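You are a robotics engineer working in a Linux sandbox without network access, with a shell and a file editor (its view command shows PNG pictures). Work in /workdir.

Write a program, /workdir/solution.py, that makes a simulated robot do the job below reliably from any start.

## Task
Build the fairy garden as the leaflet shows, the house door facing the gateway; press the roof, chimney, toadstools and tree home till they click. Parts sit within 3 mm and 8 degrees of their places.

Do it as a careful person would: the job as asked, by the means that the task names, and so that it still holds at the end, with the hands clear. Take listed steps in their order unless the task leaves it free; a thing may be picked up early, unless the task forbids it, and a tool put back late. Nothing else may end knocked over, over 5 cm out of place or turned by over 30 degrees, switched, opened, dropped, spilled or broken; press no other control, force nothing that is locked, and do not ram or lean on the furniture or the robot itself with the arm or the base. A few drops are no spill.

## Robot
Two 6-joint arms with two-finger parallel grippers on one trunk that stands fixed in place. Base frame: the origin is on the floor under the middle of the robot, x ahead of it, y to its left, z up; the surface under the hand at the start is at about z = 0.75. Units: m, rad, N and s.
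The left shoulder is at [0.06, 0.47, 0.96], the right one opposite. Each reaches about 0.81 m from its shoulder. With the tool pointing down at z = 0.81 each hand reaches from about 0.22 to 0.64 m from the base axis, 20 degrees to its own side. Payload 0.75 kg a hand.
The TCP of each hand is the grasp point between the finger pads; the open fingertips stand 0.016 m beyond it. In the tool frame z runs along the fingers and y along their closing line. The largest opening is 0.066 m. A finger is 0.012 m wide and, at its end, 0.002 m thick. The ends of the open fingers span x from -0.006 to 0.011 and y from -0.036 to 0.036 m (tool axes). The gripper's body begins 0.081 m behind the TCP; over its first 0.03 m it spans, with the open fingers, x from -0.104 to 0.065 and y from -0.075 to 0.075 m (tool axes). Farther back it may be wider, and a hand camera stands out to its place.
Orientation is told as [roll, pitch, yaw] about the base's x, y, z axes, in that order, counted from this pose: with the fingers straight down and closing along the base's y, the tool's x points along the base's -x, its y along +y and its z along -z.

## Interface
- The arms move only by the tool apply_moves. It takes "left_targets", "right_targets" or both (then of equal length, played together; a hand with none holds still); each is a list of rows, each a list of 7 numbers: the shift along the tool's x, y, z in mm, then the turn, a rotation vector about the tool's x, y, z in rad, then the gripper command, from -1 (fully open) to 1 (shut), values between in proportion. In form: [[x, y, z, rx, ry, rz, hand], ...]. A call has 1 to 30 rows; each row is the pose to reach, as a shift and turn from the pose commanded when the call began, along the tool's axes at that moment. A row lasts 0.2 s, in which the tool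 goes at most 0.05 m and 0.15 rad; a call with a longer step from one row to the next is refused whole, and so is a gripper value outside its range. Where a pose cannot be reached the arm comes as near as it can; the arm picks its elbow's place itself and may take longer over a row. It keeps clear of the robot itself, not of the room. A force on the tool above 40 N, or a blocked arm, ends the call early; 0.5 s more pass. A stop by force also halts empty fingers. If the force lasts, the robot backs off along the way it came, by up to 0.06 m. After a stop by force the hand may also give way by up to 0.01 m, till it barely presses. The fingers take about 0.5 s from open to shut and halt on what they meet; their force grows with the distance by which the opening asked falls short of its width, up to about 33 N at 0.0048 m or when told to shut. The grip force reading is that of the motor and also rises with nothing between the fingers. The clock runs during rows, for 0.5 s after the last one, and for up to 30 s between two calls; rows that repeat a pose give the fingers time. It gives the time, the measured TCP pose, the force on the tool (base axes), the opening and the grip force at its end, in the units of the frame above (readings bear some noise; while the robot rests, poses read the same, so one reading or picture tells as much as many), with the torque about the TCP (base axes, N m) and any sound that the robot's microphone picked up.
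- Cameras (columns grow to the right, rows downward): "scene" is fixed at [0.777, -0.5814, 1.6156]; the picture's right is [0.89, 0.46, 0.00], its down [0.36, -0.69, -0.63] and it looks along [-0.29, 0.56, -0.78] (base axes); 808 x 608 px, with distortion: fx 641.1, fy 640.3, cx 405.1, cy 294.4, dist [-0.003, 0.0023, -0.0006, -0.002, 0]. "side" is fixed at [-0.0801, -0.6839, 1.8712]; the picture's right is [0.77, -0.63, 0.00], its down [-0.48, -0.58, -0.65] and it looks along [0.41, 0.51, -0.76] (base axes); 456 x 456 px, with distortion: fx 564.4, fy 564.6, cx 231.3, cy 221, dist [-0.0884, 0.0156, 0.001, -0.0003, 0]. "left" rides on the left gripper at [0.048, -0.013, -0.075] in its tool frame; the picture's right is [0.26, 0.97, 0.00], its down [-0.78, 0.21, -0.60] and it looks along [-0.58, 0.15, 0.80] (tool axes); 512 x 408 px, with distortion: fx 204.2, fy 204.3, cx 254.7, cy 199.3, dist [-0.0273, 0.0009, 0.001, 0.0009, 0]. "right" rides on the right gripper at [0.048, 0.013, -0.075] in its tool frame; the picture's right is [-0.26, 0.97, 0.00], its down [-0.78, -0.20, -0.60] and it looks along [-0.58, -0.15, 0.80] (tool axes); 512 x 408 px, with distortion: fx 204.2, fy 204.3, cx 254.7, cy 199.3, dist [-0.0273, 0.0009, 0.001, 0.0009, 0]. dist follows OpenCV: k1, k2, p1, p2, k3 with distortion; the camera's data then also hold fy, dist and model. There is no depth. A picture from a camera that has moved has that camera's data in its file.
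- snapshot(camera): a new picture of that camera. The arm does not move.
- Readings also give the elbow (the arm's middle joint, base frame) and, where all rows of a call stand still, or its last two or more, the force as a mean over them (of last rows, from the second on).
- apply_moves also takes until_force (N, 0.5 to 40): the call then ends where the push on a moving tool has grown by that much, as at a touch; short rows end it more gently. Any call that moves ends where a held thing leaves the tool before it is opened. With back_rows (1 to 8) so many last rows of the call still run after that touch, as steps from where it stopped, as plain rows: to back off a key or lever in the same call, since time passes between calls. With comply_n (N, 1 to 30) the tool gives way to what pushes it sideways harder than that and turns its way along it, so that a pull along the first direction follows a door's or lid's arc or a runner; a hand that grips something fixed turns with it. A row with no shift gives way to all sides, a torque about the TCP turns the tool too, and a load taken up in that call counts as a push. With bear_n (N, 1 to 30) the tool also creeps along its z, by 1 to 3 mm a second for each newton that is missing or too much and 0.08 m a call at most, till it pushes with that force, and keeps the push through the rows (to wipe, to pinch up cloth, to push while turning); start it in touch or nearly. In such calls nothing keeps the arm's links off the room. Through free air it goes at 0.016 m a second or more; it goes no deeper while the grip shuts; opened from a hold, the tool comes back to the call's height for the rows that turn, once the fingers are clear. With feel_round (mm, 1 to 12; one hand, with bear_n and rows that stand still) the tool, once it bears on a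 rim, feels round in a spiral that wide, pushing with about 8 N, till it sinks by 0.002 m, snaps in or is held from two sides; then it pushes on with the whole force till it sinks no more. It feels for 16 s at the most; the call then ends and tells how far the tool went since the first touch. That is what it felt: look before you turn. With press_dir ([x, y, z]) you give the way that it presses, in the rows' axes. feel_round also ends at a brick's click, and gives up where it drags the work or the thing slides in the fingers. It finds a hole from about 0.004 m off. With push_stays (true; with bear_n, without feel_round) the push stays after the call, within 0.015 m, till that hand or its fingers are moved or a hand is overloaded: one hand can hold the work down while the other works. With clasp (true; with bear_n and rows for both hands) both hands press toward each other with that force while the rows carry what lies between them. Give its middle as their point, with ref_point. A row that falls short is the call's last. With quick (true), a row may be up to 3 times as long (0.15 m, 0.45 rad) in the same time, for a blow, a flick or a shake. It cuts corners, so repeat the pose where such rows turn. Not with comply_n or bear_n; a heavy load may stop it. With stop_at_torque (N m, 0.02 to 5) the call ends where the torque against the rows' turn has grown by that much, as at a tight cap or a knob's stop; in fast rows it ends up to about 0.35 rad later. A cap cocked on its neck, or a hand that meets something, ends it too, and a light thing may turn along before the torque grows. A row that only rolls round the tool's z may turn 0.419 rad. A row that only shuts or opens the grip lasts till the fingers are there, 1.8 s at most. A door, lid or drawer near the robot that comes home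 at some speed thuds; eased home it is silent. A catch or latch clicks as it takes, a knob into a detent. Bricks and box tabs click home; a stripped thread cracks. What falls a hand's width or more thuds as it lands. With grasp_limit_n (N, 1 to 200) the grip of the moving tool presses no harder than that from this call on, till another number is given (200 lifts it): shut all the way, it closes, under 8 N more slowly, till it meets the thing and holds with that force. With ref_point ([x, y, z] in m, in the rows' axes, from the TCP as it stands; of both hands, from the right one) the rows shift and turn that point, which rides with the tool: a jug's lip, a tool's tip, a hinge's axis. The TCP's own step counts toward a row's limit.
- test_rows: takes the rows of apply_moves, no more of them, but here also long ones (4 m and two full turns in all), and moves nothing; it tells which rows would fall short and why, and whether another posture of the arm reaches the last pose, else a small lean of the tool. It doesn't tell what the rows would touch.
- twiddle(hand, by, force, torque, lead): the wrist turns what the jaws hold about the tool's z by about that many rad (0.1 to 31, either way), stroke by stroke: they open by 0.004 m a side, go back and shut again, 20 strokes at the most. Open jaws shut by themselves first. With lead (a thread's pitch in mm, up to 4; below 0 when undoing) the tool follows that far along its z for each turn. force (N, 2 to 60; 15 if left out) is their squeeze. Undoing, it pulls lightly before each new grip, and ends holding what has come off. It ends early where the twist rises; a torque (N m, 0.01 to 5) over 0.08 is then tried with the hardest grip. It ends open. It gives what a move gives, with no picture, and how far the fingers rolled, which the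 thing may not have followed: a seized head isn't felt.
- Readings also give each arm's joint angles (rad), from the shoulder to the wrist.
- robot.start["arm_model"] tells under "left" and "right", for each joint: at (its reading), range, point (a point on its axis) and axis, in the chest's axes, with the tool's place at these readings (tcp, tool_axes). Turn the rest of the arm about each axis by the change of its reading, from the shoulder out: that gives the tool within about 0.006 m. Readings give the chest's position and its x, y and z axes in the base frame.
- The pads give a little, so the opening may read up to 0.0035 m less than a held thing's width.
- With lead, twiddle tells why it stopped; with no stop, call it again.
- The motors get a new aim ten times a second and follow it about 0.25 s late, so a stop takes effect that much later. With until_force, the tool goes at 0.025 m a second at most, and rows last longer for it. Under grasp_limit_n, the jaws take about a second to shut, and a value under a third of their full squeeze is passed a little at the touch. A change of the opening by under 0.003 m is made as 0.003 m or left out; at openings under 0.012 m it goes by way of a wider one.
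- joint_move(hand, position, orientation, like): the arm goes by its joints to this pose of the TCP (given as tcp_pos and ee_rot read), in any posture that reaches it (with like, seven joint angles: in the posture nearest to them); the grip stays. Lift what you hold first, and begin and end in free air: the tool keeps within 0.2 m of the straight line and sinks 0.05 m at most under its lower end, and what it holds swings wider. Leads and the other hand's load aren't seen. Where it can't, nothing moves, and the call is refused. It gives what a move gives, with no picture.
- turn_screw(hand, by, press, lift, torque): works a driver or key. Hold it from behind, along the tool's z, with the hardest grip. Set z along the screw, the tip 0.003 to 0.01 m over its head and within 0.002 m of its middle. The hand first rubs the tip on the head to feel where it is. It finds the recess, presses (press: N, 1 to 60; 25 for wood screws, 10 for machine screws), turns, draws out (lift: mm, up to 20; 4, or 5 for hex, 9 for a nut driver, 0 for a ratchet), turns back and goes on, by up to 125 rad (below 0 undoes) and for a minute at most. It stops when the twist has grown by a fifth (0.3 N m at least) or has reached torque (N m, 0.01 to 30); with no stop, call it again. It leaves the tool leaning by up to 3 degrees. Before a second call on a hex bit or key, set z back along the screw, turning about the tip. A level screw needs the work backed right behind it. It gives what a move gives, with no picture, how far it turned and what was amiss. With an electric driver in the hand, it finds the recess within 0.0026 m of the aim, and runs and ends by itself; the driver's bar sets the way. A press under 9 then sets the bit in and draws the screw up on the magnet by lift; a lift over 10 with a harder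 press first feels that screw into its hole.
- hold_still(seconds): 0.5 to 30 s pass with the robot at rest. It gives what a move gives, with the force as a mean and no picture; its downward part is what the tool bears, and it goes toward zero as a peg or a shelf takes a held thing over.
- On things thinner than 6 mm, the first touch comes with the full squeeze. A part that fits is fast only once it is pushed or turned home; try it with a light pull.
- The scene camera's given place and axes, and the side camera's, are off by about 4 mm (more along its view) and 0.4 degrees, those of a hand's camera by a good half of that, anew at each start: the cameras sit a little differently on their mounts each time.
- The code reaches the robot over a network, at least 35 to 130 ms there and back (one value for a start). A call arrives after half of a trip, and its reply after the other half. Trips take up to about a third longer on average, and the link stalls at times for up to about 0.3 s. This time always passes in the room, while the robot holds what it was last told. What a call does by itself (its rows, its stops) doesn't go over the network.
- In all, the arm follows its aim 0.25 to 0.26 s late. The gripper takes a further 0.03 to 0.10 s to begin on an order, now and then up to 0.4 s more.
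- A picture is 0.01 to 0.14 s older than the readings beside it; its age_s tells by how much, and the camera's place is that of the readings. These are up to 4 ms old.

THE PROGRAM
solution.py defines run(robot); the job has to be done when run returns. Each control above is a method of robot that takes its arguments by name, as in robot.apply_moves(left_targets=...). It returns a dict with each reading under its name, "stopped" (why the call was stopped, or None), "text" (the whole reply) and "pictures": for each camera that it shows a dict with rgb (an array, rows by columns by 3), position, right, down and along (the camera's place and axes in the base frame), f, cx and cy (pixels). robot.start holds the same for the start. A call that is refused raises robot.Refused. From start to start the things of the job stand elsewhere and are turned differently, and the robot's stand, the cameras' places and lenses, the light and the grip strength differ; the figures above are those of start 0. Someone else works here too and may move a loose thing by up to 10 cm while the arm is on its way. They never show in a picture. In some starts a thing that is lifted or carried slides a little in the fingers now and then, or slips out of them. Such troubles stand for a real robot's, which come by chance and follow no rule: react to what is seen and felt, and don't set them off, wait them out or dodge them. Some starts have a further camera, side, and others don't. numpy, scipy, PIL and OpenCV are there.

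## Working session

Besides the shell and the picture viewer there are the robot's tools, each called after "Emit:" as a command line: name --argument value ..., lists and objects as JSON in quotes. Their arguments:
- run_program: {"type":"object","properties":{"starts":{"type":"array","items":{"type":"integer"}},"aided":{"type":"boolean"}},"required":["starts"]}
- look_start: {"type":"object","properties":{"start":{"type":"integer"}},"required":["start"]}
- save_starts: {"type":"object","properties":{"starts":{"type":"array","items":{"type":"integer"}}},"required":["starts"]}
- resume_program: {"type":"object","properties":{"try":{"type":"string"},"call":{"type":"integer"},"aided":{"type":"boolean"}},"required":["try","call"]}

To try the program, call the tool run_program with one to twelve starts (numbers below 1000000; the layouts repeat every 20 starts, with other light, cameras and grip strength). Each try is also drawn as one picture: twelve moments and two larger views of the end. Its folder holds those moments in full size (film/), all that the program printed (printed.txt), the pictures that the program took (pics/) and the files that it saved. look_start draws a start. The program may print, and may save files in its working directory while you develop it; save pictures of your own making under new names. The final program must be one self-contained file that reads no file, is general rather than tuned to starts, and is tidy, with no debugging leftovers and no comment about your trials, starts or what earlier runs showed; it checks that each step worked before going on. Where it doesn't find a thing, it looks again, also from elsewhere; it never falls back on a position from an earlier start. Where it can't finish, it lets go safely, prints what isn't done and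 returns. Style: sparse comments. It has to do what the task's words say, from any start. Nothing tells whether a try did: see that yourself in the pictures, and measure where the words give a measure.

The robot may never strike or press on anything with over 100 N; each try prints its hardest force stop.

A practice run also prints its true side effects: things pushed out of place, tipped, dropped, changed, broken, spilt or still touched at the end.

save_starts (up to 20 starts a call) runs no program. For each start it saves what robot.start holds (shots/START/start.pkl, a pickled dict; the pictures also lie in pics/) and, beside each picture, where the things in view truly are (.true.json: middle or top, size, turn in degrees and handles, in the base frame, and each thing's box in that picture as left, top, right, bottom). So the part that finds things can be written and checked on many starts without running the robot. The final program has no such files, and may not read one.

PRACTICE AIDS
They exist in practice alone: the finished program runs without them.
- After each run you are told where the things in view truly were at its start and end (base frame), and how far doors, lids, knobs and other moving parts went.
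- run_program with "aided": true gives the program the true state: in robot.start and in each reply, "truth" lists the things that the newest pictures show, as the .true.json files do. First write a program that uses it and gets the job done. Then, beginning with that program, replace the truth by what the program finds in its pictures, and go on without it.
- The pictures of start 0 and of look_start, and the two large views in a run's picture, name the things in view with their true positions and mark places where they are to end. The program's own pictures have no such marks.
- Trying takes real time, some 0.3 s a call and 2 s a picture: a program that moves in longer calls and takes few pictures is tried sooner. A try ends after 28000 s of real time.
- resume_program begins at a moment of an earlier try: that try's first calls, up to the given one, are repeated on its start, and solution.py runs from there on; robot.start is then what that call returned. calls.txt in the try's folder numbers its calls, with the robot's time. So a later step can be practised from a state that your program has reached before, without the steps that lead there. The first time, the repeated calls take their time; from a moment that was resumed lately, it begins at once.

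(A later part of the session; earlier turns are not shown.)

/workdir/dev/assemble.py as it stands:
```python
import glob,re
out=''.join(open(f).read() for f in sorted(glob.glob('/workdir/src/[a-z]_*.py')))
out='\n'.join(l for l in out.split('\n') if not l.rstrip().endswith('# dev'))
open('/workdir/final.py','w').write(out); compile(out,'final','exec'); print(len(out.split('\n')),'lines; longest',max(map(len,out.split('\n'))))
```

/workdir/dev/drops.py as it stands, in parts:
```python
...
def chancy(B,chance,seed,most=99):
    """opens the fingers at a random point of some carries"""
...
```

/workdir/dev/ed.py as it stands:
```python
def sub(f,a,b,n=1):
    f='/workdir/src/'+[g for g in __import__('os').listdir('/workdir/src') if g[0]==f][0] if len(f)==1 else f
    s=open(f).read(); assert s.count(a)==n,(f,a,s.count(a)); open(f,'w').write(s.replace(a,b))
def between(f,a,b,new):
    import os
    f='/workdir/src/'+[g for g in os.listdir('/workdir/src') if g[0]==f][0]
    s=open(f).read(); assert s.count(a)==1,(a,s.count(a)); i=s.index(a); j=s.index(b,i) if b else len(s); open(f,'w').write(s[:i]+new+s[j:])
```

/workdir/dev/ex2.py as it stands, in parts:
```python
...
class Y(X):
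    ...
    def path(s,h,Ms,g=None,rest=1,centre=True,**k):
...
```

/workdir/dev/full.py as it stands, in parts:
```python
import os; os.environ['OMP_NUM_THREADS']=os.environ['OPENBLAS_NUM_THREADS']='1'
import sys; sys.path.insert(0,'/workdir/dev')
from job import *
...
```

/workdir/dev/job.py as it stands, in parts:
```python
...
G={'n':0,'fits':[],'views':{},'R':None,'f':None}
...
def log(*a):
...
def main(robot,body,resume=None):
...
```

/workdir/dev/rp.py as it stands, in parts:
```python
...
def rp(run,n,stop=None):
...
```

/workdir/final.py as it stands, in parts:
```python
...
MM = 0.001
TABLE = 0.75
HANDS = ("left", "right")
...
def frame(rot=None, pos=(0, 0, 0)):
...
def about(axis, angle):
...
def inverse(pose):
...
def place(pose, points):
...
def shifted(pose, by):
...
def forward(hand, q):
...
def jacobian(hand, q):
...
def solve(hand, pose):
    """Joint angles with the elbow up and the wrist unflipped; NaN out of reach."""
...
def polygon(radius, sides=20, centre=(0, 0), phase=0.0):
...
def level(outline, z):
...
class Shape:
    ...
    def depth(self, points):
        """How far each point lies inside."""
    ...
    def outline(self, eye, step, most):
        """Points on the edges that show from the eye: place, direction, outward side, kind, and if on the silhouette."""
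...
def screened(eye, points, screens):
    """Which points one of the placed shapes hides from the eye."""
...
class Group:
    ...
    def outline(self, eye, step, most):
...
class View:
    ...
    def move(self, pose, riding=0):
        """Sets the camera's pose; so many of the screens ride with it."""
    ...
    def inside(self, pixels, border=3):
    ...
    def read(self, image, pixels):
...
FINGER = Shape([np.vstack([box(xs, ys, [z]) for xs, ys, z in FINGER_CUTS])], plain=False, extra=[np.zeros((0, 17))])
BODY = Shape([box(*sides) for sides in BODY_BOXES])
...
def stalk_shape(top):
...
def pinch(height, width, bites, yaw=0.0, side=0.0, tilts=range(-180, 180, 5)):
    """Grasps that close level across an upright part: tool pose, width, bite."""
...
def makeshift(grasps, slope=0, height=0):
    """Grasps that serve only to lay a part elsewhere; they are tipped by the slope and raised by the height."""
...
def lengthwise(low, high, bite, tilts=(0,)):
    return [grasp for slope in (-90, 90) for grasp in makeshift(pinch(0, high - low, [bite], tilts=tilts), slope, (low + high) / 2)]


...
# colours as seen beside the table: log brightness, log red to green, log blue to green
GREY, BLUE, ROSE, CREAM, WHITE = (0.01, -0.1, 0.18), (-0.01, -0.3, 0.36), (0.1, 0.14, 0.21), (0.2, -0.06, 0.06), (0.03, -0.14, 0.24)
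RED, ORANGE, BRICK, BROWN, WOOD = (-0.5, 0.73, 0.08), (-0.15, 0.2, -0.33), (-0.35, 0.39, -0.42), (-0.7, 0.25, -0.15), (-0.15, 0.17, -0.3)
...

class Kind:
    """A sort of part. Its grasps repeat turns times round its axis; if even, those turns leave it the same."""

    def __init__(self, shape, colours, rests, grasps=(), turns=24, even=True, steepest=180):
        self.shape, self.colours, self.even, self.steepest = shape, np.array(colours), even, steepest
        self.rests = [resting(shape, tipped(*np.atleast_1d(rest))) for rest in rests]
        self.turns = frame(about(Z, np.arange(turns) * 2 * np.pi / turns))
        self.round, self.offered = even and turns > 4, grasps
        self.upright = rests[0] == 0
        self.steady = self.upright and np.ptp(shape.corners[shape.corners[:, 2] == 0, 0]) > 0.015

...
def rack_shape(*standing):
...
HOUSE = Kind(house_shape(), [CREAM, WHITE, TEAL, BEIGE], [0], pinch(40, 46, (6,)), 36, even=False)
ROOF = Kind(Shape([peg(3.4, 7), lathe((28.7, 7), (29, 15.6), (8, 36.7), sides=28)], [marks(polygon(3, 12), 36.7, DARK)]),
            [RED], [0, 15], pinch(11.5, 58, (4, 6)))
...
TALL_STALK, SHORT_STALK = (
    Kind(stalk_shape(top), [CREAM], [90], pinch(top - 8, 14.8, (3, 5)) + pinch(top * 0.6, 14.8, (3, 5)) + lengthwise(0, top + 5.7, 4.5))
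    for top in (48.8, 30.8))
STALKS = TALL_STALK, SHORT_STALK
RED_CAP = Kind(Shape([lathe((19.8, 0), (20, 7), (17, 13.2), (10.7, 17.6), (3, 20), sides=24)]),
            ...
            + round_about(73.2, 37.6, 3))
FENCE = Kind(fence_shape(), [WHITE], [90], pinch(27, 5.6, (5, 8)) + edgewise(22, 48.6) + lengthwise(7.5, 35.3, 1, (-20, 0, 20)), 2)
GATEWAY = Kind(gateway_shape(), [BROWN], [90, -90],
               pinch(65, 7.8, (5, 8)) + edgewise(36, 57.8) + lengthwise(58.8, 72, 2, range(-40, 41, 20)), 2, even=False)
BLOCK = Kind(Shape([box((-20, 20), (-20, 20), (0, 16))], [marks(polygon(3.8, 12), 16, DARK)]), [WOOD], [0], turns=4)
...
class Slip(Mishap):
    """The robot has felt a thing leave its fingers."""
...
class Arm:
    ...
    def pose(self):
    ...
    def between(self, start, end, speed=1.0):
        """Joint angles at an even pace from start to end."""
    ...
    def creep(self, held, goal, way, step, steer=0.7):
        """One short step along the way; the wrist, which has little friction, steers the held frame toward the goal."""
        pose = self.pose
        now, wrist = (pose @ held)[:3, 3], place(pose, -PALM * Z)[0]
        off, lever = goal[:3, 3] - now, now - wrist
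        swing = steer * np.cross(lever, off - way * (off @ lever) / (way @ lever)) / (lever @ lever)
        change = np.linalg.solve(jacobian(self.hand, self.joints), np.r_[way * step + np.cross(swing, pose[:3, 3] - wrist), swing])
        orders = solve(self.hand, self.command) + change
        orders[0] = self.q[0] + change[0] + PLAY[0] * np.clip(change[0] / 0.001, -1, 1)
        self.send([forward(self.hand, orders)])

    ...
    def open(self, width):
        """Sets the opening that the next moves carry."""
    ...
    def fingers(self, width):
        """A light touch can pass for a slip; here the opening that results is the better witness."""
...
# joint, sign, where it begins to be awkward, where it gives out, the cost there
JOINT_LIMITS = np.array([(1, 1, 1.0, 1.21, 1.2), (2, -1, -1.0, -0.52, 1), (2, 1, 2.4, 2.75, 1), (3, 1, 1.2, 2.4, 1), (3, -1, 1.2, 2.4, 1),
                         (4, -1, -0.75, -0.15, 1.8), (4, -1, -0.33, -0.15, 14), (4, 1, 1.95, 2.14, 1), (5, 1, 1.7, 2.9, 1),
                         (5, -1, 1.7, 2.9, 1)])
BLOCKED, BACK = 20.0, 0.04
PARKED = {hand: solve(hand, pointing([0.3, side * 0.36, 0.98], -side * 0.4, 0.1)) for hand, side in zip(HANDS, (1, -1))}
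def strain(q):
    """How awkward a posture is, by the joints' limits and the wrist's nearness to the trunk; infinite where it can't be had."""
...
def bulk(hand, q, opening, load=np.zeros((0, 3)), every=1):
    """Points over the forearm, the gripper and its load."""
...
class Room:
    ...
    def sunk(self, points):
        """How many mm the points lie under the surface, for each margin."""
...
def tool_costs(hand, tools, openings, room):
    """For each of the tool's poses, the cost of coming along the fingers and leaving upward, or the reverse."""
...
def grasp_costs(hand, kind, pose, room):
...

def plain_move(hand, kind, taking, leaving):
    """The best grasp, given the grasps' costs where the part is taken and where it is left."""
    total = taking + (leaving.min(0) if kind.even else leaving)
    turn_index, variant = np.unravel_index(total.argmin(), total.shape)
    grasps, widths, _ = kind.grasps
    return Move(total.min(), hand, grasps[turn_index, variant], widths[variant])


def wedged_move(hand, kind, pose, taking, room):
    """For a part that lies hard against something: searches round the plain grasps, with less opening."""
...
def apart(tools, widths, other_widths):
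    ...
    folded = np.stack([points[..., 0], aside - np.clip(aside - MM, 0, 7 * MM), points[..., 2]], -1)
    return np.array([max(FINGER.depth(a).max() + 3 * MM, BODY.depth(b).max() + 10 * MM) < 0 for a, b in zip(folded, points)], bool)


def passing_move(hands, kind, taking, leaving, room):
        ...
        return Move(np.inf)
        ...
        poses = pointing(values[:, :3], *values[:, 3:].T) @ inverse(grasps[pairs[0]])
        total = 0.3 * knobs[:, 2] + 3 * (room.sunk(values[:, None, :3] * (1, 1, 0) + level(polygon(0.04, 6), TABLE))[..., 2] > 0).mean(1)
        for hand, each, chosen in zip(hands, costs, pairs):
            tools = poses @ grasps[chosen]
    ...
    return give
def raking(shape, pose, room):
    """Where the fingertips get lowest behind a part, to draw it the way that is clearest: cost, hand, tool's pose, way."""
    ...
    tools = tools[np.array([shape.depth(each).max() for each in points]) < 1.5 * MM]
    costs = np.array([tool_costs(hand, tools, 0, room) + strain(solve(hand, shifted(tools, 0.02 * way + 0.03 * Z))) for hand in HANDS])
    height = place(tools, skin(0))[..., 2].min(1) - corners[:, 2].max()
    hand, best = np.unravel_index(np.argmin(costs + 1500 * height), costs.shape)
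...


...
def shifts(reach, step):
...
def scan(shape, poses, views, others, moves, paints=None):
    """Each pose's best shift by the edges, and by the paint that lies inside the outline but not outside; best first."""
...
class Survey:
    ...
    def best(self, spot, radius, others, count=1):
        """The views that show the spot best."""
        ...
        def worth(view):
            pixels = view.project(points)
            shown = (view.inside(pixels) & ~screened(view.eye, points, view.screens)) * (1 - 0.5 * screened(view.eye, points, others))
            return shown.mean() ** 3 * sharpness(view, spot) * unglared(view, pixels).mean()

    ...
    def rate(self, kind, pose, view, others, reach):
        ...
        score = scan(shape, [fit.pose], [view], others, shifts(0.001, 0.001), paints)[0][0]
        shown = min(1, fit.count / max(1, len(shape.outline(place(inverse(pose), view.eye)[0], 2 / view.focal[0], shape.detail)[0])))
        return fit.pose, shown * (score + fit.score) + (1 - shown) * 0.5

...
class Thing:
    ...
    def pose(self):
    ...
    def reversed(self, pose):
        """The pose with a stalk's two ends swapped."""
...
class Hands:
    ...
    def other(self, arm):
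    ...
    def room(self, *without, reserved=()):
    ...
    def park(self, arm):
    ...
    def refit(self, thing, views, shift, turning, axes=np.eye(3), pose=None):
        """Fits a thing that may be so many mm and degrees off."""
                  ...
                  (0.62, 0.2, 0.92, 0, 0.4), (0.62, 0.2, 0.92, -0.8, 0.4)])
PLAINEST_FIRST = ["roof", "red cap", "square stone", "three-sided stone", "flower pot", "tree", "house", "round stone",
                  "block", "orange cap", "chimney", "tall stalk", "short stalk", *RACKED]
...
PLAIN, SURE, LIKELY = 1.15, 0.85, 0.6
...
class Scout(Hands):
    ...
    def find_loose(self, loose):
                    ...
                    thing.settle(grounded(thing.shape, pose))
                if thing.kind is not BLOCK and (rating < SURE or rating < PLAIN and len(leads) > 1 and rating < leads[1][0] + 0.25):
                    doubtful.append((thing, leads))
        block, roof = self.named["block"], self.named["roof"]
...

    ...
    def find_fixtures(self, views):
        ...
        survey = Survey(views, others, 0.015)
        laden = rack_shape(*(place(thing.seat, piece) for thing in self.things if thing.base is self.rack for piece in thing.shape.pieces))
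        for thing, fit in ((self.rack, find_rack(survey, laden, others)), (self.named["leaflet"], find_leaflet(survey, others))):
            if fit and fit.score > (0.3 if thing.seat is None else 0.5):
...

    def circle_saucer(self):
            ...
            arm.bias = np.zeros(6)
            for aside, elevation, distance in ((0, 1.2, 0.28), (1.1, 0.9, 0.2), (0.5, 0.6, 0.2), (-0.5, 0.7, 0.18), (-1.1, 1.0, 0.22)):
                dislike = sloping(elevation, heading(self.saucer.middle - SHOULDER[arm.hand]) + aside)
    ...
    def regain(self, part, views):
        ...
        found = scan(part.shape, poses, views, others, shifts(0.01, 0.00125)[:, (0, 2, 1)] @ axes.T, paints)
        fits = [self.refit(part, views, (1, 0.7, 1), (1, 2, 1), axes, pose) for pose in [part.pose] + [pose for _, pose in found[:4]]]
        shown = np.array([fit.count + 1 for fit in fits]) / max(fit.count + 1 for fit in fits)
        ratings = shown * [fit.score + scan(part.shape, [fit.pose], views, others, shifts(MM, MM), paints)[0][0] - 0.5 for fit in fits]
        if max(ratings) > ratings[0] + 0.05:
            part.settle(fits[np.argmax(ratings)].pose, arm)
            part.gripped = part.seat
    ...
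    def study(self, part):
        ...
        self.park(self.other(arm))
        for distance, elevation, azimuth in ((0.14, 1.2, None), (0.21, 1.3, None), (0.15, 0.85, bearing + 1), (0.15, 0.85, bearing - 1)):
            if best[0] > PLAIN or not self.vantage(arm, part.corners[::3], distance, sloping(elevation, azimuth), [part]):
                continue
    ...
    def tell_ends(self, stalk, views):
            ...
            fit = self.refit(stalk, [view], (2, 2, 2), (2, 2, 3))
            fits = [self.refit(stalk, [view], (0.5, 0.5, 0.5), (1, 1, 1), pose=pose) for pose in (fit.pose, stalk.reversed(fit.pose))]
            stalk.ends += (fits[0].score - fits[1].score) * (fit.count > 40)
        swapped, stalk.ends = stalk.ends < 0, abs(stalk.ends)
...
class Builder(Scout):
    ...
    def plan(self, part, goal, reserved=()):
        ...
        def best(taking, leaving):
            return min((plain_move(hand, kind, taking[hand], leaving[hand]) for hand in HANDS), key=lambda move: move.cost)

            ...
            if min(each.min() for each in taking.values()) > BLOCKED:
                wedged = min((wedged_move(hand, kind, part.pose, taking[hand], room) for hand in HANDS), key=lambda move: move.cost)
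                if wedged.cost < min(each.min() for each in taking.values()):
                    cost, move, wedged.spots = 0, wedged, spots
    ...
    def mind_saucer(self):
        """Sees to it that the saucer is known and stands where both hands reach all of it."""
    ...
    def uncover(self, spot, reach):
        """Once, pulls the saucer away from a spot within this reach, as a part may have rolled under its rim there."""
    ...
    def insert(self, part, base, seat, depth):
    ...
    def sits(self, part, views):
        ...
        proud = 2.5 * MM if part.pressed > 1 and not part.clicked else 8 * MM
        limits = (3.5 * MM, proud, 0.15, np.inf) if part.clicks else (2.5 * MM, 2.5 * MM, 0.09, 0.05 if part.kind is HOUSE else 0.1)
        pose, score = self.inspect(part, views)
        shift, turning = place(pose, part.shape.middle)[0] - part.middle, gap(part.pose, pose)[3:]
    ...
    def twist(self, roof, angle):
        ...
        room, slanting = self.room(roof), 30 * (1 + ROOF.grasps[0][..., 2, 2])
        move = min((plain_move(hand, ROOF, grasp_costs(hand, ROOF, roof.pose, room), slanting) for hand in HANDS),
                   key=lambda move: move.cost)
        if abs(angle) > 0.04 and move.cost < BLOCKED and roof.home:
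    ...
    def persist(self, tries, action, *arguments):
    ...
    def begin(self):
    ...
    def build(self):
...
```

```bash
cd /workdir/dev; export OMP_NUM_THREADS=1; cp -r ../src /tmp/src_pre_tidy; cat > /tmp/e5.py <<'EOF'
import sys; sys.path.insert(0,'/workdir/dev')
from ed import *
sub('d','''    return [grasp for slope in (-90, 90) for grasp in makeshift(pinch(0, high - low, [bite], tilts=tilts), slope, (low + high) / 2)]
''','''    grasps = pinch(0, high - low, [bite], tilts=tilts)
    return makeshift(grasps, -90, (low + high) / 2) + makeshift(grasps, 90, (low + high) / 2)
''')
between('d','GREY, BLUE, ROSE, CREAM, WHITE =','\n\nclass Kind','''GREY, BLUE, ROSE, CREAM = (0.01, -0.1, 0.18), (-0.01, -0.3, 0.36), (0.1, 0.14, 0.21), (0.2, -0.06, 0.06)
WHITE, RED, ORANGE, BRICK = (0.03, -0.14, 0.24), (-0.5, 0.73, 0.08), (-0.15, 0.2, -0.33), (-0.35, 0.39, -0.42)
BROWN, WOOD, GLOSSY_WOOD, BEIGE = (-0.7, 0.25, -0.15), (-0.15, 0.17, -0.3), (0, 0.11, -0.16), (-0.2, 0.02, -0.18)
PINK, TEAL, YELLOW = (-0.3, 0.4, 0.5), (-0.9, -0.6, 0.3), (-0.3, 0.1, -0.8)
GRASS, LEAF = (-0.4, -0.4, -0.39), (-0.9, -0.25, -0.3)
''')
sub('d','''    Kind(stalk_shape(top), [CREAM], [90], pinch(top - 8, 14.8, (3, 5)) + pinch(top * 0.6, 14.8, (3, 5)) + lengthwise(0, top + 5.7, 4.5))
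''','''    Kind(stalk_shape(top), [CREAM], [90],
         pinch(top - 8, 14.8, (3, 5)) + pinch(top * 0.6, 14.8, (3, 5)) + lengthwise(0, top + 5.7, 4.5))
''')
sub('d','''[WHITE], [90], pinch(27,''','''[WHITE], [90],
             pinch(27,''')
sub('e','''        change = np.linalg.solve(jacobian(self.hand, self.joints), np.r_[way * step + np.cross(swing, pose[:3, 3] - wrist), swing])
''','''        twist = np.r_[way * step + np.cross(swing, pose[:3, 3] - wrist), swing]
        change = np.linalg.solve(jacobian(self.hand, self.joints), twist)
''')
between('f','JOINT_LIMITS = np','BLOCKED, BACK','''JOINT_LIMITS = np.array([(1, 1, 1.0, 1.21, 1.2), (2, -1, -1.0, -0.52, 1), (2, 1, 2.4, 2.75, 1), (3, 1, 1.2, 2.4, 1),
                         (3, -1, 1.2, 2.4, 1), (4, -1, -0.75, -0.15, 1.8), (4, -1, -0.33, -0.15, 14), (4, 1, 1.95, 2.14, 1),
                         (5, 1, 1.7, 2.9, 1), (5, -1, 1.7, 2.9, 1)])
''')
sub('f','''    return np.array([max(FINGER.depth(a).max() + 3 * MM, BODY.depth(b).max() + 10 * MM) < 0 for a, b in zip(folded, points)], bool)
''','''    depths = [max(FINGER.depth(a).max() + 3 * MM, BODY.depth(b).max() + 10 * MM) for a, b in zip(folded, points)]
    return np.array(depths) < 0
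''')
sub('f','''        total = 0.3 * knobs[:, 2] + 3 * (room.sunk(values[:, None, :3] * (1, 1, 0) + level(polygon(0.04, 6), TABLE))[..., 2] > 0).mean(1)
''','''        beneath = values[:, None, :3] * (1, 1, 0) + level(polygon(0.04, 6), TABLE)
        total = 0.3 * knobs[:, 2] + 3 * (room.sunk(beneath)[..., 2] > 0).mean(1)
''')
sub('f','''    costs = np.array([tool_costs(hand, tools, 0, room) + strain(solve(hand, shifted(tools, 0.02 * way + 0.03 * Z))) for hand in HANDS])
''','''    ends = shifted(tools, 0.02 * way + 0.03 * Z)
    costs = np.array([tool_costs(hand, tools, 0, room) + strain(solve(hand, ends)) for hand in HANDS])
''')
sub('g','''            shown = (view.inside(pixels) & ~screened(view.eye, points, view.screens)) * (1 - 0.5 * screened(view.eye, points, others))
''','''            framed = view.inside(pixels) & ~screened(view.eye, points, view.screens)
            shown = framed * (1 - 0.5 * screened(view.eye, points, others))
''')
sub('g','''        shown = min(1, fit.count / max(1, len(shape.outline(place(inverse(pose), view.eye)[0], 2 / view.focal[0], shape.detail)[0])))
''','''        whole = shape.outline(place(inverse(pose), view.eye)[0], 2 / view.focal[0], shape.detail)[0]
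        shown = min(1, fit.count / max(1, len(whole)))
''')
sub('i','''                if thing.kind is not BLOCK and (rating < SURE or rating < PLAIN and len(leads) > 1 and rating < leads[1][0] + 0.25):
''','''                rivalled = len(leads) > 1 and rating < min(PLAIN, leads[1][0] + 0.25)
                if thing.kind is not BLOCK and (rating < SURE or rivalled):
''')
sub('i','''        laden = rack_shape(*(place(thing.seat, piece) for thing in self.things if thing.base is self.rack for piece in thing.shape.pieces))
''','''        racked = [thing for thing in self.things if thing.base is self.rack]
        laden = rack_shape(*(place(thing.seat, piece) for thing in racked for piece in thing.shape.pieces))
''')
sub('i','''in ((0, 1.2, 0.28), (1.1, 0.9, 0.2), (0.5, 0.6, 0.2), (-0.5, 0.7, 0.18), (-1.1, 1.0, 0.22)):''','''in CIRCLE:''')
sub('i','''PLAINEST_FIRST = [''','''# the looks at the saucer: bearing off the arm's own, elevation, distance
CIRCLE = (0, 1.2, 0.28), (1.1, 0.9, 0.2), (0.5, 0.6, 0.2), (-0.5, 0.7, 0.18), (-1.1, 1.0, 0.22)
PLAINEST_FIRST = [''')
sub('i','''        fits = [self.refit(part, views, (1, 0.7, 1), (1, 2, 1), axes, pose) for pose in [part.pose] + [pose for _, pose in found[:4]]]
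''','''        starts = [part.pose] + [pose for _, pose in found[:4]]
        fits = [self.refit(part, views, (1, 0.7, 1), (1, 2, 1), axes, pose) for pose in starts]
''')
sub('i','''        ratings = shown * [fit.score + scan(part.shape, [fit.pose], views, others, shifts(MM, MM), paints)[0][0] - 0.5 for fit in fits]
''','''        ratings = shown * [fit.score + scan(part.shape, [fit.pose], views, others, shifts(MM, MM), paints)[0][0] - 0.5
                           for fit in fits]
''')
sub('i','''        for distance, elevation, azimuth in ((0.14, 1.2, None), (0.21, 1.3, None), (0.15, 0.85, bearing + 1), (0.15, 0.85, bearing - 1)):
''','''        looks = (0.14, 1.2, None), (0.21, 1.3, None), (0.15, 0.85, bearing + 1), (0.15, 0.85, bearing - 1)
        for distance, elevation, azimuth in looks:
''')
sub('i','''            fits = [self.refit(stalk, [view], (0.5, 0.5, 0.5), (1, 1, 1), pose=pose) for pose in (fit.pose, stalk.reversed(fit.pose))]
''','''            fits = [self.refit(stalk, [view], 0.5, 1, pose=pose) for pose in (fit.pose, stalk.reversed(fit.pose))]
''')
sub('j','''                wedged = min((wedged_move(hand, kind, part.pose, taking[hand], room) for hand in HANDS), key=lambda move: move.cost)
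''','''                wedged = cheapest(wedged_move(hand, kind, part.pose, taking[hand], room) for hand in HANDS)
''')
sub('j','''min((plain_move(hand, kind, taking[hand], leaving[hand]) for hand in HANDS), key=lambda move: move.cost)''','''cheapest(plain_move(hand, kind, taking[hand], leaving[hand]) for hand in HANDS)''')
sub('j','''min((plain_move(hand, ROOF, grasp_costs(hand, ROOF, roof.pose, room), slanting) for hand in HANDS),
                   key=lambda move: move.cost)''','''cheapest(plain_move(hand, ROOF, grasp_costs(hand, ROOF, roof.pose, room), slanting) for hand in HANDS)''')
sub('f','''def plain_move(''','''def cheapest(moves):
    return min(moves, key=lambda move: move.cost)


def plain_move(''')
sub('j','''        limits = (3.5 * MM, proud, 0.15, np.inf) if part.clicks else (2.5 * MM, 2.5 * MM, 0.09, 0.05 if part.kind is HOUSE else 0.1)
''','''        skew = 0.05 if part.kind is HOUSE else 0.1
        limits = (3.5 * MM, proud, 0.15, np.inf) if part.clicks else (2.5 * MM, 2.5 * MM, 0.09, skew)
''')
sub('/workdir/dev/assemble.py',"open('/workdir/final.py'","out=re.sub(r'fit = (seek\\(.*\\))\\n +return fit\\n',r'return \\1\\n',out)\nopen('/workdir/final.py'")
EOF
python /tmp/e5.py; python assemble.py; cd ..; diff <(cat /tmp/src_pre_tidy/[a-z]_*.py | grep -v '# dev$') final.py | grep -c '^[<>]'; grep -n "return seek" final.py
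cat > /tmp/names.py <<'EOF'
import ast,builtins,symtable,re
s=open('/workdir/final.py').read(); t=ast.parse(s)
top=symtable.symtable(s,'f','exec'); G={x.get_name() for x in top.get_symbols() if x.is_assigned() or x.is_imported()}
def walk(tb):
    for x in tb.get_symbols():
        if x.is_global() and x.is_referenced() and x.get_name() not in G and not hasattr(builtins,x.get_name()): print('undefined',tb.get_name(),x.get_name())
        if tb.get_type()=='function' and x.is_local() and not x.is_referenced() and x.get_name() not in('_','self'):
            if not any(x.get_name() in [y.get_name() for y in c.get_symbols()] for c in tb.get_children()): print('unused',tb.get_name(),x.get_name())
    for c in tb.get_children(): walk(c)
walk(top)
names=G|{n.name for n in ast.walk(t) if isinstance(n,ast.FunctionDef)}|{n.attr for n in ast.walk(t) if isinstance(n,ast.Attribute) and isinstance(n.ctx,ast.Store)}
for n in sorted(names):
    if len(re.findall(r'\b'+n+r'\b',s))<2: print('once',n)
EOF
python /tmp/names.py; cd dev; time python t11.py 038_start163 0 400 2>&1 | cut -c1-170 | tail -5
```

```text
2480 lines; longest 130
83
1552:        return seek(thing.shape, pose, basis, views, self.others(thing))
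1627:        return seek(self.garden(), pose, camera_spread(view, pose, shift, turning), [view], others)
unused lathe sides
unused lathe centre
unused lathe phase
unused slab step
unused genexpr .0
unused genexpr .0
unused outline seen
unused genexpr .0
unused outline shown
unused genexpr .0
unused genexpr .0
unused genexpr .0
unused genexpr .0
unused genexpr .0
unused genexpr .0
unused genexpr .0
unused genexpr .0
unused genexpr .0
unused pinch width
unused pinch centre
unused makeshift slope
unused makeshift height
unused round_about height
unused round_about width
unused round_about bite
unused genexpr .0
unused genexpr .0
unused genexpr .0
unused genexpr .0
unused genexpr .0
unused genexpr .0
unused calibrate sightings
unused genexpr .0
unused genexpr .0
unused genexpr .0
unused tool_costs hand
unused genexpr .0
unused raking ends
unused genexpr .0
unused genexpr .0
unused genexpr .0
unused genexpr .0
unused genexpr .0
unused genexpr .0
unused genexpr .0
unused genexpr .0
unused genexpr .0
unused genexpr .0
unused genexpr .0
unused known without
unused genexpr .0
unused held arm
unused vantage screens
unused genexpr .0
unused genexpr .0
unused genexpr pattern
unused genexpr seen
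unused genexpr .0
unused genexpr .0
unused genexpr .0
unused genexpr .0
unused door_turn pose
unused genexpr .0
unused costs pose
unused genexpr .0
unused genexpr .0
unused genexpr .0
unused genexpr .0
unused genexpr .0
unused genexpr .0
unused genexpr .0
unused genexpr .0
unused drag tools
unused drag room
unused genexpr .0
unused genexpr .0
unused press_home room
unused review capped
unused review views
unused genexpr .0
diverged at 3: snapshot vs apply_moves
real	0m0.846s
user	0m0.799s
sys	0m0.045s
```

```bash
cd /workdir/dev; export OMP_NUM_THREADS=1; python sm.py 039 2>/dev/null | cut -c1-150 | head -14; cd ..; python dev/sm.py 039 | cut -c1-150 | head -14; cd dev; (python t11.py 039_start171 0 900 2>&1 | cut -c1-170 | tail -4) & (python t11.py 039_start173 0 900 2>&1 | cut -c1-170 | tail -4); wait; cat ../solution.py
```

```text
039_start169 begin 0 pp, roof 3, chimney 0  DROP@371 <559 chimney isn't to be seen> <744 chimney isn't to be seen> <921 chimney isn't where it was> <1
039_start170 begin 0 ppp, house 3, roof 6, short stalk 2, red cap 2, tree  DROP@757 DROP@803, fence 1  DROP@889H,   | OK | clock 1722.80 cpu 324 MB 32
039_start171 begin 0 p, round  DROP@126, square 2, tri  DROP@251, house 3, roof !!, tall stalk 2 p, short stalk 2 p, red cap 3, tree p, fence 1 2, fen
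039_start172 begin 0 pp, chimney 5, tall stalk 6 p, short stalk 3 p, red cap 2,   | OK | clock 1295.80 cpu 111 MB 323
039_start173 begin 0 pppp, round 2, roof 3, short stalk  DROP@528, red cap  DROP@604H, tree p DROP@797,   | OK | clock 1512.10 cpu 162 MB 323
039_start174 begin 0 pp, house 2, tall stalk p, short stalk 2 pp, tree p, fence 1 2  DROP@765, fence 2  DROP@864H, fence 3 2,   | OK | clock 1551.40 c
039_start175 begin 0 pp, square 2, tri a, house 2 p, chimney pp, tall stalk 3 p, short stalk p, tree 2, fence 1 2, fence 2 2, gateway 0  DROP@970rrrr 
039_start176 begin 0 pp DROP@124p, round  DROP@216aa, house 2, roof !!, chimney  DROP@516rrrr <588 chimney can't be gripped>rrrr <647 chimney can't be
039_start177 begin 0 pp, tri 2 a, house  DROP@296 DROP@348, chimney 2 p, tall stalk 2 p, short stalk rpp, red cap 2,   | OK | clock 1677.50 cpu 416 MB
039_start178 begin 0  <43 square stone has moved>p DROP@97p, house p, roof !!, chimney p, short stalk p, tree p, fence 2 4, gateway 2  DROP@966H,   | 
039_start179 begin 0 pp <154 short stalk isn't where it was>pp, round  DROP@269p, house 2, chimney p, short stalk 3  <679 short stalk isn't where it w
039_start180 begin 0 p, round 3  DROP@121 DROP@154, square 2, house 2, tall stalk p, short stalk 2  DROP@566, tree a, fence 1 3,   | OK | clock 1466.2
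039_start169 begin 0 pp, roof 3, chimney 0  DROP@371 <559 chimney isn't to be seen> <744 chimney isn't to be seen> <921 chimney isn't where it was> <1
039_start170 begin 0 ppp, house 3, roof 6, short stalk 2, red cap 2, tree  DROP@757 DROP@803, fence 1  DROP@889H,   | OK | clock 1722.80 cpu 324 MB 32
039_start171 begin 0 p, round  DROP@126, square 2, tri  DROP@251, house 3, roof !!, tall stalk 2 p, short stalk 2 p, red cap 3, tree p, fence 1 2, fen
039_start172 begin 0 pp, chimney 5, tall stalk 6 p, short stalk 3 p, red cap 2,   | OK | clock 1295.80 cpu 111 MB 323
039_start173 begin 0 pppp, round 2, roof 3, short stalk  DROP@528, red cap  DROP@604H, tree p DROP@797,   | OK | clock 1512.10 cpu 162 MB 323
039_start174 begin 0 pp, house 2, tall stalk p, short stalk 2 pp, tree p, fence 1 2  DROP@765, fence 2  DROP@864H, fence 3 2,   | OK | clock 1551.40 c
039_start175 begin 0 pp, square 2, tri a, house 2 p, chimney pp, tall stalk 3 p, short stalk p, tree 2, fence 1 2, fence 2 2, gateway 0  DROP@970rrrr 
039_start176 begin 0 pp DROP@124p, round  DROP@216aa, house 2, roof !!, chimney  DROP@516rrrr <588 chimney can't be gripped>rrrr <647 chimney can't be
039_start177 begin 0 pp, tri 2 a, house  DROP@296 DROP@348, chimney 2 p, tall stalk 2 p, short stalk rpp, red cap 2,   | OK | clock 1677.50 cpu 416 MB
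039_start178 begin 0  <43 square stone has moved>p DROP@97p, house p, roof !!, chimney p, short stalk p, tree p, fence 2 4, gateway 2  DROP@966H,   | 
039_start179 begin 0 pp <154 short stalk isn't where it was>pp, round  DROP@269p, house 2, chimney p, short stalk 3  <679 short stalk isn't where it w
039_start180 begin 0 p, round 3  DROP@121 DROP@154, square 2, house 2, tall stalk p, short stalk 2  DROP@566, tree a, fence 1 3,   | OK | clock 1466.2
  41 p18  direct short stalk left 1.21 left 0.0 0.0 right 3.4 0.1
  41 p18    via left 1.27 0.05 [287.1 312.9 757.4]
  43 p19    aim 0.68 [0.2 -0.9 0.5]
diverged at 44: apply_moves vs snapshot
  92 p23    door 318 201.78 -15.13
  92 p23  direct house left 0.00 left 0.0 0.0 right 0.1 0.1
  92 p23    via left 0.08 0.04 [300.0 390.0 750.0]
diverged at 92: apply_moves vs snapshot
import os; os.environ['OMP_NUM_THREADS']=os.environ['OPENBLAS_NUM_THREADS']='1'
import sys; sys.path.insert(0,'/workdir/dev')
from drops import *
G['cap']=2400
def run(robot):
    seed=int(abs(robot.start['left_tcp_pos'][0])*1e4+robot.start['pictures']['left']['f']*100)
    main(robot,lambda B:(chancy(B,0.14,seed,3),B.begin(),B.build(),B.end()))
```

```bash
cd /workdir/dev; export OMP_NUM_THREADS=1; ls ../runs/039_start172 | grep state | sed 's/state_//;s/.pkl//' | sort -n | tr '\n' ' '; echo; S=$(ls ../runs/039_start172 | grep state | sed 's/state_//;s/.pkl//' | sort -n); echo 0 $S | tr ' ' '\n' | xargs -P2 -I{} sh -c 'python t11.py 039_start172 {} 2000 2>&1 | grep -v "^ *[0-9]* p" | tail -2 | cut -c1-150 | sed "s/^/{}: /"'
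cat > /tmp/t.py <<'EOF'
import sys; sys.path.insert(0,'/workdir/dev')
from rp import *
import glob
n=sorted(int(f.split('_')[-1][:-4]) for f in glob.glob('/workdir/runs/039_start172/state_*'))[6]
for a in (0,1.57,3.14,-1.57,0.8):
    B=rp('039_start172',n); B.drag=lambda end:print('drag',end[:3,3]/MM); B.take=lambda p,*a:print('take',p.name)
    B.uncover(B.saucer.middle+0.2*np.array([np.cos(a),np.sin(a),0]),0.35)
p=B.named['tree']; print(raking(p.shape,p.pose,B.room(p))[:2])
EOF
python /tmp/t.py
```

```text
127 167 206 244 289 332 421 562 657 708 747 787 830 868 906 941 979 
127: RAISE ('stopped in row 1 (left hand): the held thing left the tool; the commanded pose is now the measured one',) ['take:92', 'pick:171', 'grip:159', 
127: diverged at 938: snapshot vs apply_moves
0: RAISE ('stopped in row 1 (left hand): the held thing left the tool; the commanded pose is now the measured one',) ['take:92', 'pick:171', 'grip:159', 
0: diverged at 938: snapshot vs apply_moves
167: RAISE ('stopped in row 1 (left hand): the held thing left the tool; the commanded pose is now the measured one',) ['take:92', 'pick:171', 'grip:159', 
167: diverged at 938: snapshot vs apply_moves
206: RAISE ('stopped in row 1 (left hand): the held thing left the tool; the commanded pose is now the measured one',) ['take:92', 'pick:171', 'grip:159', 
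206: diverged at 938: snapshot vs apply_moves
244: RAISE ('stopped in row 1 (left hand): the held thing left the tool; the commanded pose is now the measured one',) ['take:92', 'pick:171', 'grip:159', 
289: RAISE ('stopped in row 1 (left hand): the held thing left the tool; the commanded pose is now the measured one',) ['take:92', 'pick:171', 'grip:159', 
289: diverged at 927: snapshot vs apply_moves
332: RAISE ('stopped in row 1 (left hand): the held thing left the tool; the commanded pose is now the measured one',) ['take:92', 'pick:171', 'grip:159', 
332: diverged at 927: snapshot vs apply_moves
421: RAISE ('stopped in row 1 (left hand): the held thing left the tool; the commanded pose is now the measured one',) ['take:92', 'pick:171', 'grip:159', 
421: diverged at 927: snapshot vs apply_moves
 421 p90  bay [357.6 25.6 750.0] [360.0 -55.0 750.0] 36.71 []
drag [360. -55. 750.]
 421 p90  bay [357.6 25.6 750.0] [360.0 -25.0 750.0] 5.28 []
drag [360. -25. 750.]
 421 p90  bay [357.6 25.6 750.0] [405.0 -10.0 750.0] 5.78 []
drag [405. -10. 750.]
 421 p90  bay [357.6 25.6 750.0] [360.0 80.0 750.0] 7.03 []
drag [360.  80. 750.]
 421 p90  bay [357.6 25.6 750.0] [360.0 -40.0 750.0] 7.03 []
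drag [360. -40. 750.]
(np.float64(2.936326262537091), 'left')
```

```bash
cd /workdir/dev; export OMP_NUM_THREADS=1; python t11.py 039_start172 421 2000 2>&1 | grep -v RAISE | tail -8 | cut -c1-170; awk '$1>=906 && $1<=941' ../runs/039_start172/dev.txt | cut -c1-170;  python t11.py 039_start172 979 2000 2>&1 | tail -4 | cut -c1-170
```

```text
 901 p173   press 4 0.57 [-1.9 5.0 5.0] 0
 906 p175   left False 0.77 [0.3 -0.4 0.4 -20.1 -1.0 8.8] | true-est [-0.0 0.1 -0.6] yaw 77 tilt 0 z 22.0
 906 p175 direct fence 3 left 0.43 left 0.3 0.0 right inf 0.1
 909 p176   aim 0.72 [3.6 -4.6 -0.6]
 918 p176 pick fence 3 left tilt 0.61 off [1.1 -0.8 1.7 3.4 13.8 -4.3] width 4.10 5.60
 920 p177   stays 0.80 301 3.76 [2.0 -4.6 -0.4 -12.7 1.7 21.4]
 924 p179   in hand 0.71 [-4.3 -0.8 4.7 0.7 -25.5 -1.4] [0.0 0.0 0.0]
diverged at 927: snapshot vs apply_moves
 906 p175   left False 0.77 [0.3 -0.4 0.5 -20.2 -0.7 8.8] | true-est [-0.0 0.1 -0.6] yaw 77 tilt 0 z 22.0
 906 p175 ===== fence 3 clock 1163.50 cpu 95
 906 p175 direct fence 3 left 0.43 left 0.3 0.0 right inf 0.1
 909 p176   aim 0.72 [3.6 -4.6 -0.6]
 918 p176 pick fence 3 left tilt 0.61 off [1.1 -0.8 1.7 3.4 13.8 -4.3] width 4.10 5.60
 920 p177   stays 0.80 301 3.76 [2.0 -4.6 -0.4 -12.7 1.7 21.4]
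 924 p179   in hand 0.71 [-2.9 -1.3 1.5 1.0 -2.0 -6.7] [0.0 0.0 0.0]
 930 p181   in hand 0.76 [-4.5 -0.8 3.2 1.3 -14.5 -2.9] [0.0 0.0 0.0]
 932 p181   at [0.0 0.0] [0.0 -1.5 1.6 -16.5 14.0 -3.9] | true-est [-0.4 -0.4 -1.7] yaw -48 tilt 1 z 30.0
 935 p181   in [0.3 -0.0 1.0 -7.9 12.8 -0.1] [-1.4 2.8 6.5]
 936 p181   press 4 0.13 [0.9 -0.8 9.6] 0
 941 p183   left False 0.79 [0.5 -0.3 0.3 -18.9 -0.6 4.4] | true-est [-0.1 -0.1 -0.6] yaw -48 tilt 0 z 22.0
 941 p183 ===== gateway clock 1210.50 cpu 98
 941 p183 direct gateway left 0.03 left 0.0 0.0 right inf 0.0
 983 p193   left False 0.82 [-0.1 0.2 0.6 0.2 8.8 6.2] | true-est [-0.1 -0.1 -0.6] yaw -48 tilt 0 z 22.0
 983 p193   left False 0.78 [0.6 0.0 -0.4 13.3 -5.3 -2.7] | true-est [0.5 -0.6 0.3] yaw -1 tilt 0 z 22.0
 987 p195   left False 0.82 [-0.4 -0.1 -1.1 -7.9 -5.6 -1.2] | true-est [0.7 -1.1 5.4] yaw -143 tilt 0 z 21.0
 987 p195 doubted []
```

```bash
cd /workdir; rm -f runs/035_*/state_* runs/038_*/state_*; cat >> dev/drops.py <<'EOF'
def rimdrop(B,name,angle):
    """drops the part just beside the saucer's rim"""
    p=B.named[name]; st=[s for s in STEPS if s[0]==name][0]; B.mind_saucer()
    for _ in range(3):
        B.take(p,B.named[st[2]].pose@st[3])
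        if p.base: break
    a=p.base; best=(np.inf,None)
    for b in angle+np.arange(0,6.3,0.4):
        for yaw in np.arange(0,6.3,0.4):
            pose=frame(about(Z,yaw)@p.pose[:3,:3]); pose=shifted(pose,B.saucer.middle*(1,1,0)+about(Z,b)@X*0.139+(TABLE+0.075)*Z-place(pose,p.shape.middle)[0])
            q=solve(a.hand,pose@inverse(p.seat)); c=strain(q)+0.3*(b-angle)+(B.room().sunk(bulk(a.hand,q,a.width))[:,2].max()>-5)*50 if np.all(np.isfinite(q)) else np.inf
            if c<best[0]: best=(c,q)
    B.park(B.other(a)); B.travel(a,best[1]); a.fingers(a.width+0.012); a.fingers(0); log('DROP',name,'by the rim',p.middle/MM); raise Slip('dropped on purpose')
def trials(B,seed):
    k=seed%4; old=src.checkpoint; done=set(); rng=np.random.default_rng(seed); log('TRIAL',k)
    def hook(B_,name):
        old(B_,name)
        if name in done: return
        done.add(name)
        if k==0 and name=='red cap':
            a=rng.uniform(0,6.28); B.persist(2,B.uncover,B.saucer.middle+0.2*about(Z,a)@X,0.35)
        if k==1 and name=='review': B.arms['left'].all_clicks-=1
        if k==2 and name in('chimney','short stalk') or k==3 and name in('tall stalk','chimney'): B.persist(1,rimdrop,B,name,rng.uniform(0,6.28))
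    src.checkpoint=hook
    if k<2: chancy(B,0.1,seed,2)
    B.begin(); B.build(); B.end()
EOF
cat > solution.py <<'EOF'
import os; os.environ['OMP_NUM_THREADS']=os.environ['OPENBLAS_NUM_THREADS']='1'
import sys; sys.path.insert(0,'/workdir/dev')
from drops import *
G['cap']=2100
def run(robot):
    seed=int(abs(robot.start['left_tcp_pos'][0])*1e4+robot.start['pictures']['left']['f']*100)
    main(robot,lambda B:trials(B,seed))
EOF
cd dev; export OMP_NUM_THREADS=1; cat > /tmp/t.py <<'EOF'
import sys; sys.path.insert(0,'/workdir/dev')
from rp import *
from drops import *
B=rp('039_start172',332)
class Stop(Exception): pass
old=B.take
def take(p,goal):
    old(p,goal)
    if p.base:
        def travel(a,q,*_): print('travel',a.hand,q,forward(a.hand,q)[:3,3]); 
        B.travel=travel; p.base.fingers=lambda w:None
B.take=take
try: rimdrop(B,'chimney',1.0)
except Slip as e: print(e)
EOF
python /tmp/t.py 2>&1 | tail -6 | cut -c1-200; cp -r ../src /tmp/src_040; df -h . | tail -1
```

```text
 337 p76    aim 0.82 [-0.4 -1.0 -0.1]
 347 p76  pick chimney left tilt 29.05 off [-1.4 0.3 0.0 10.8 6.8 13.7] width 13.30 14.80
travel right [ 0.43 -0.34  2.19 -0.    1.19  0.03] [ 0.3  -0.36  0.98]
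travel left [-0.53  0.49  1.73 -0.64  0.75  1.47] [0.43 0.16 0.84]
 348 p76  DROP chimney by the rim [384.2 189.6 781.3]
dropped on purpose
/dev/vda        252G   22G   60G  27% /
```

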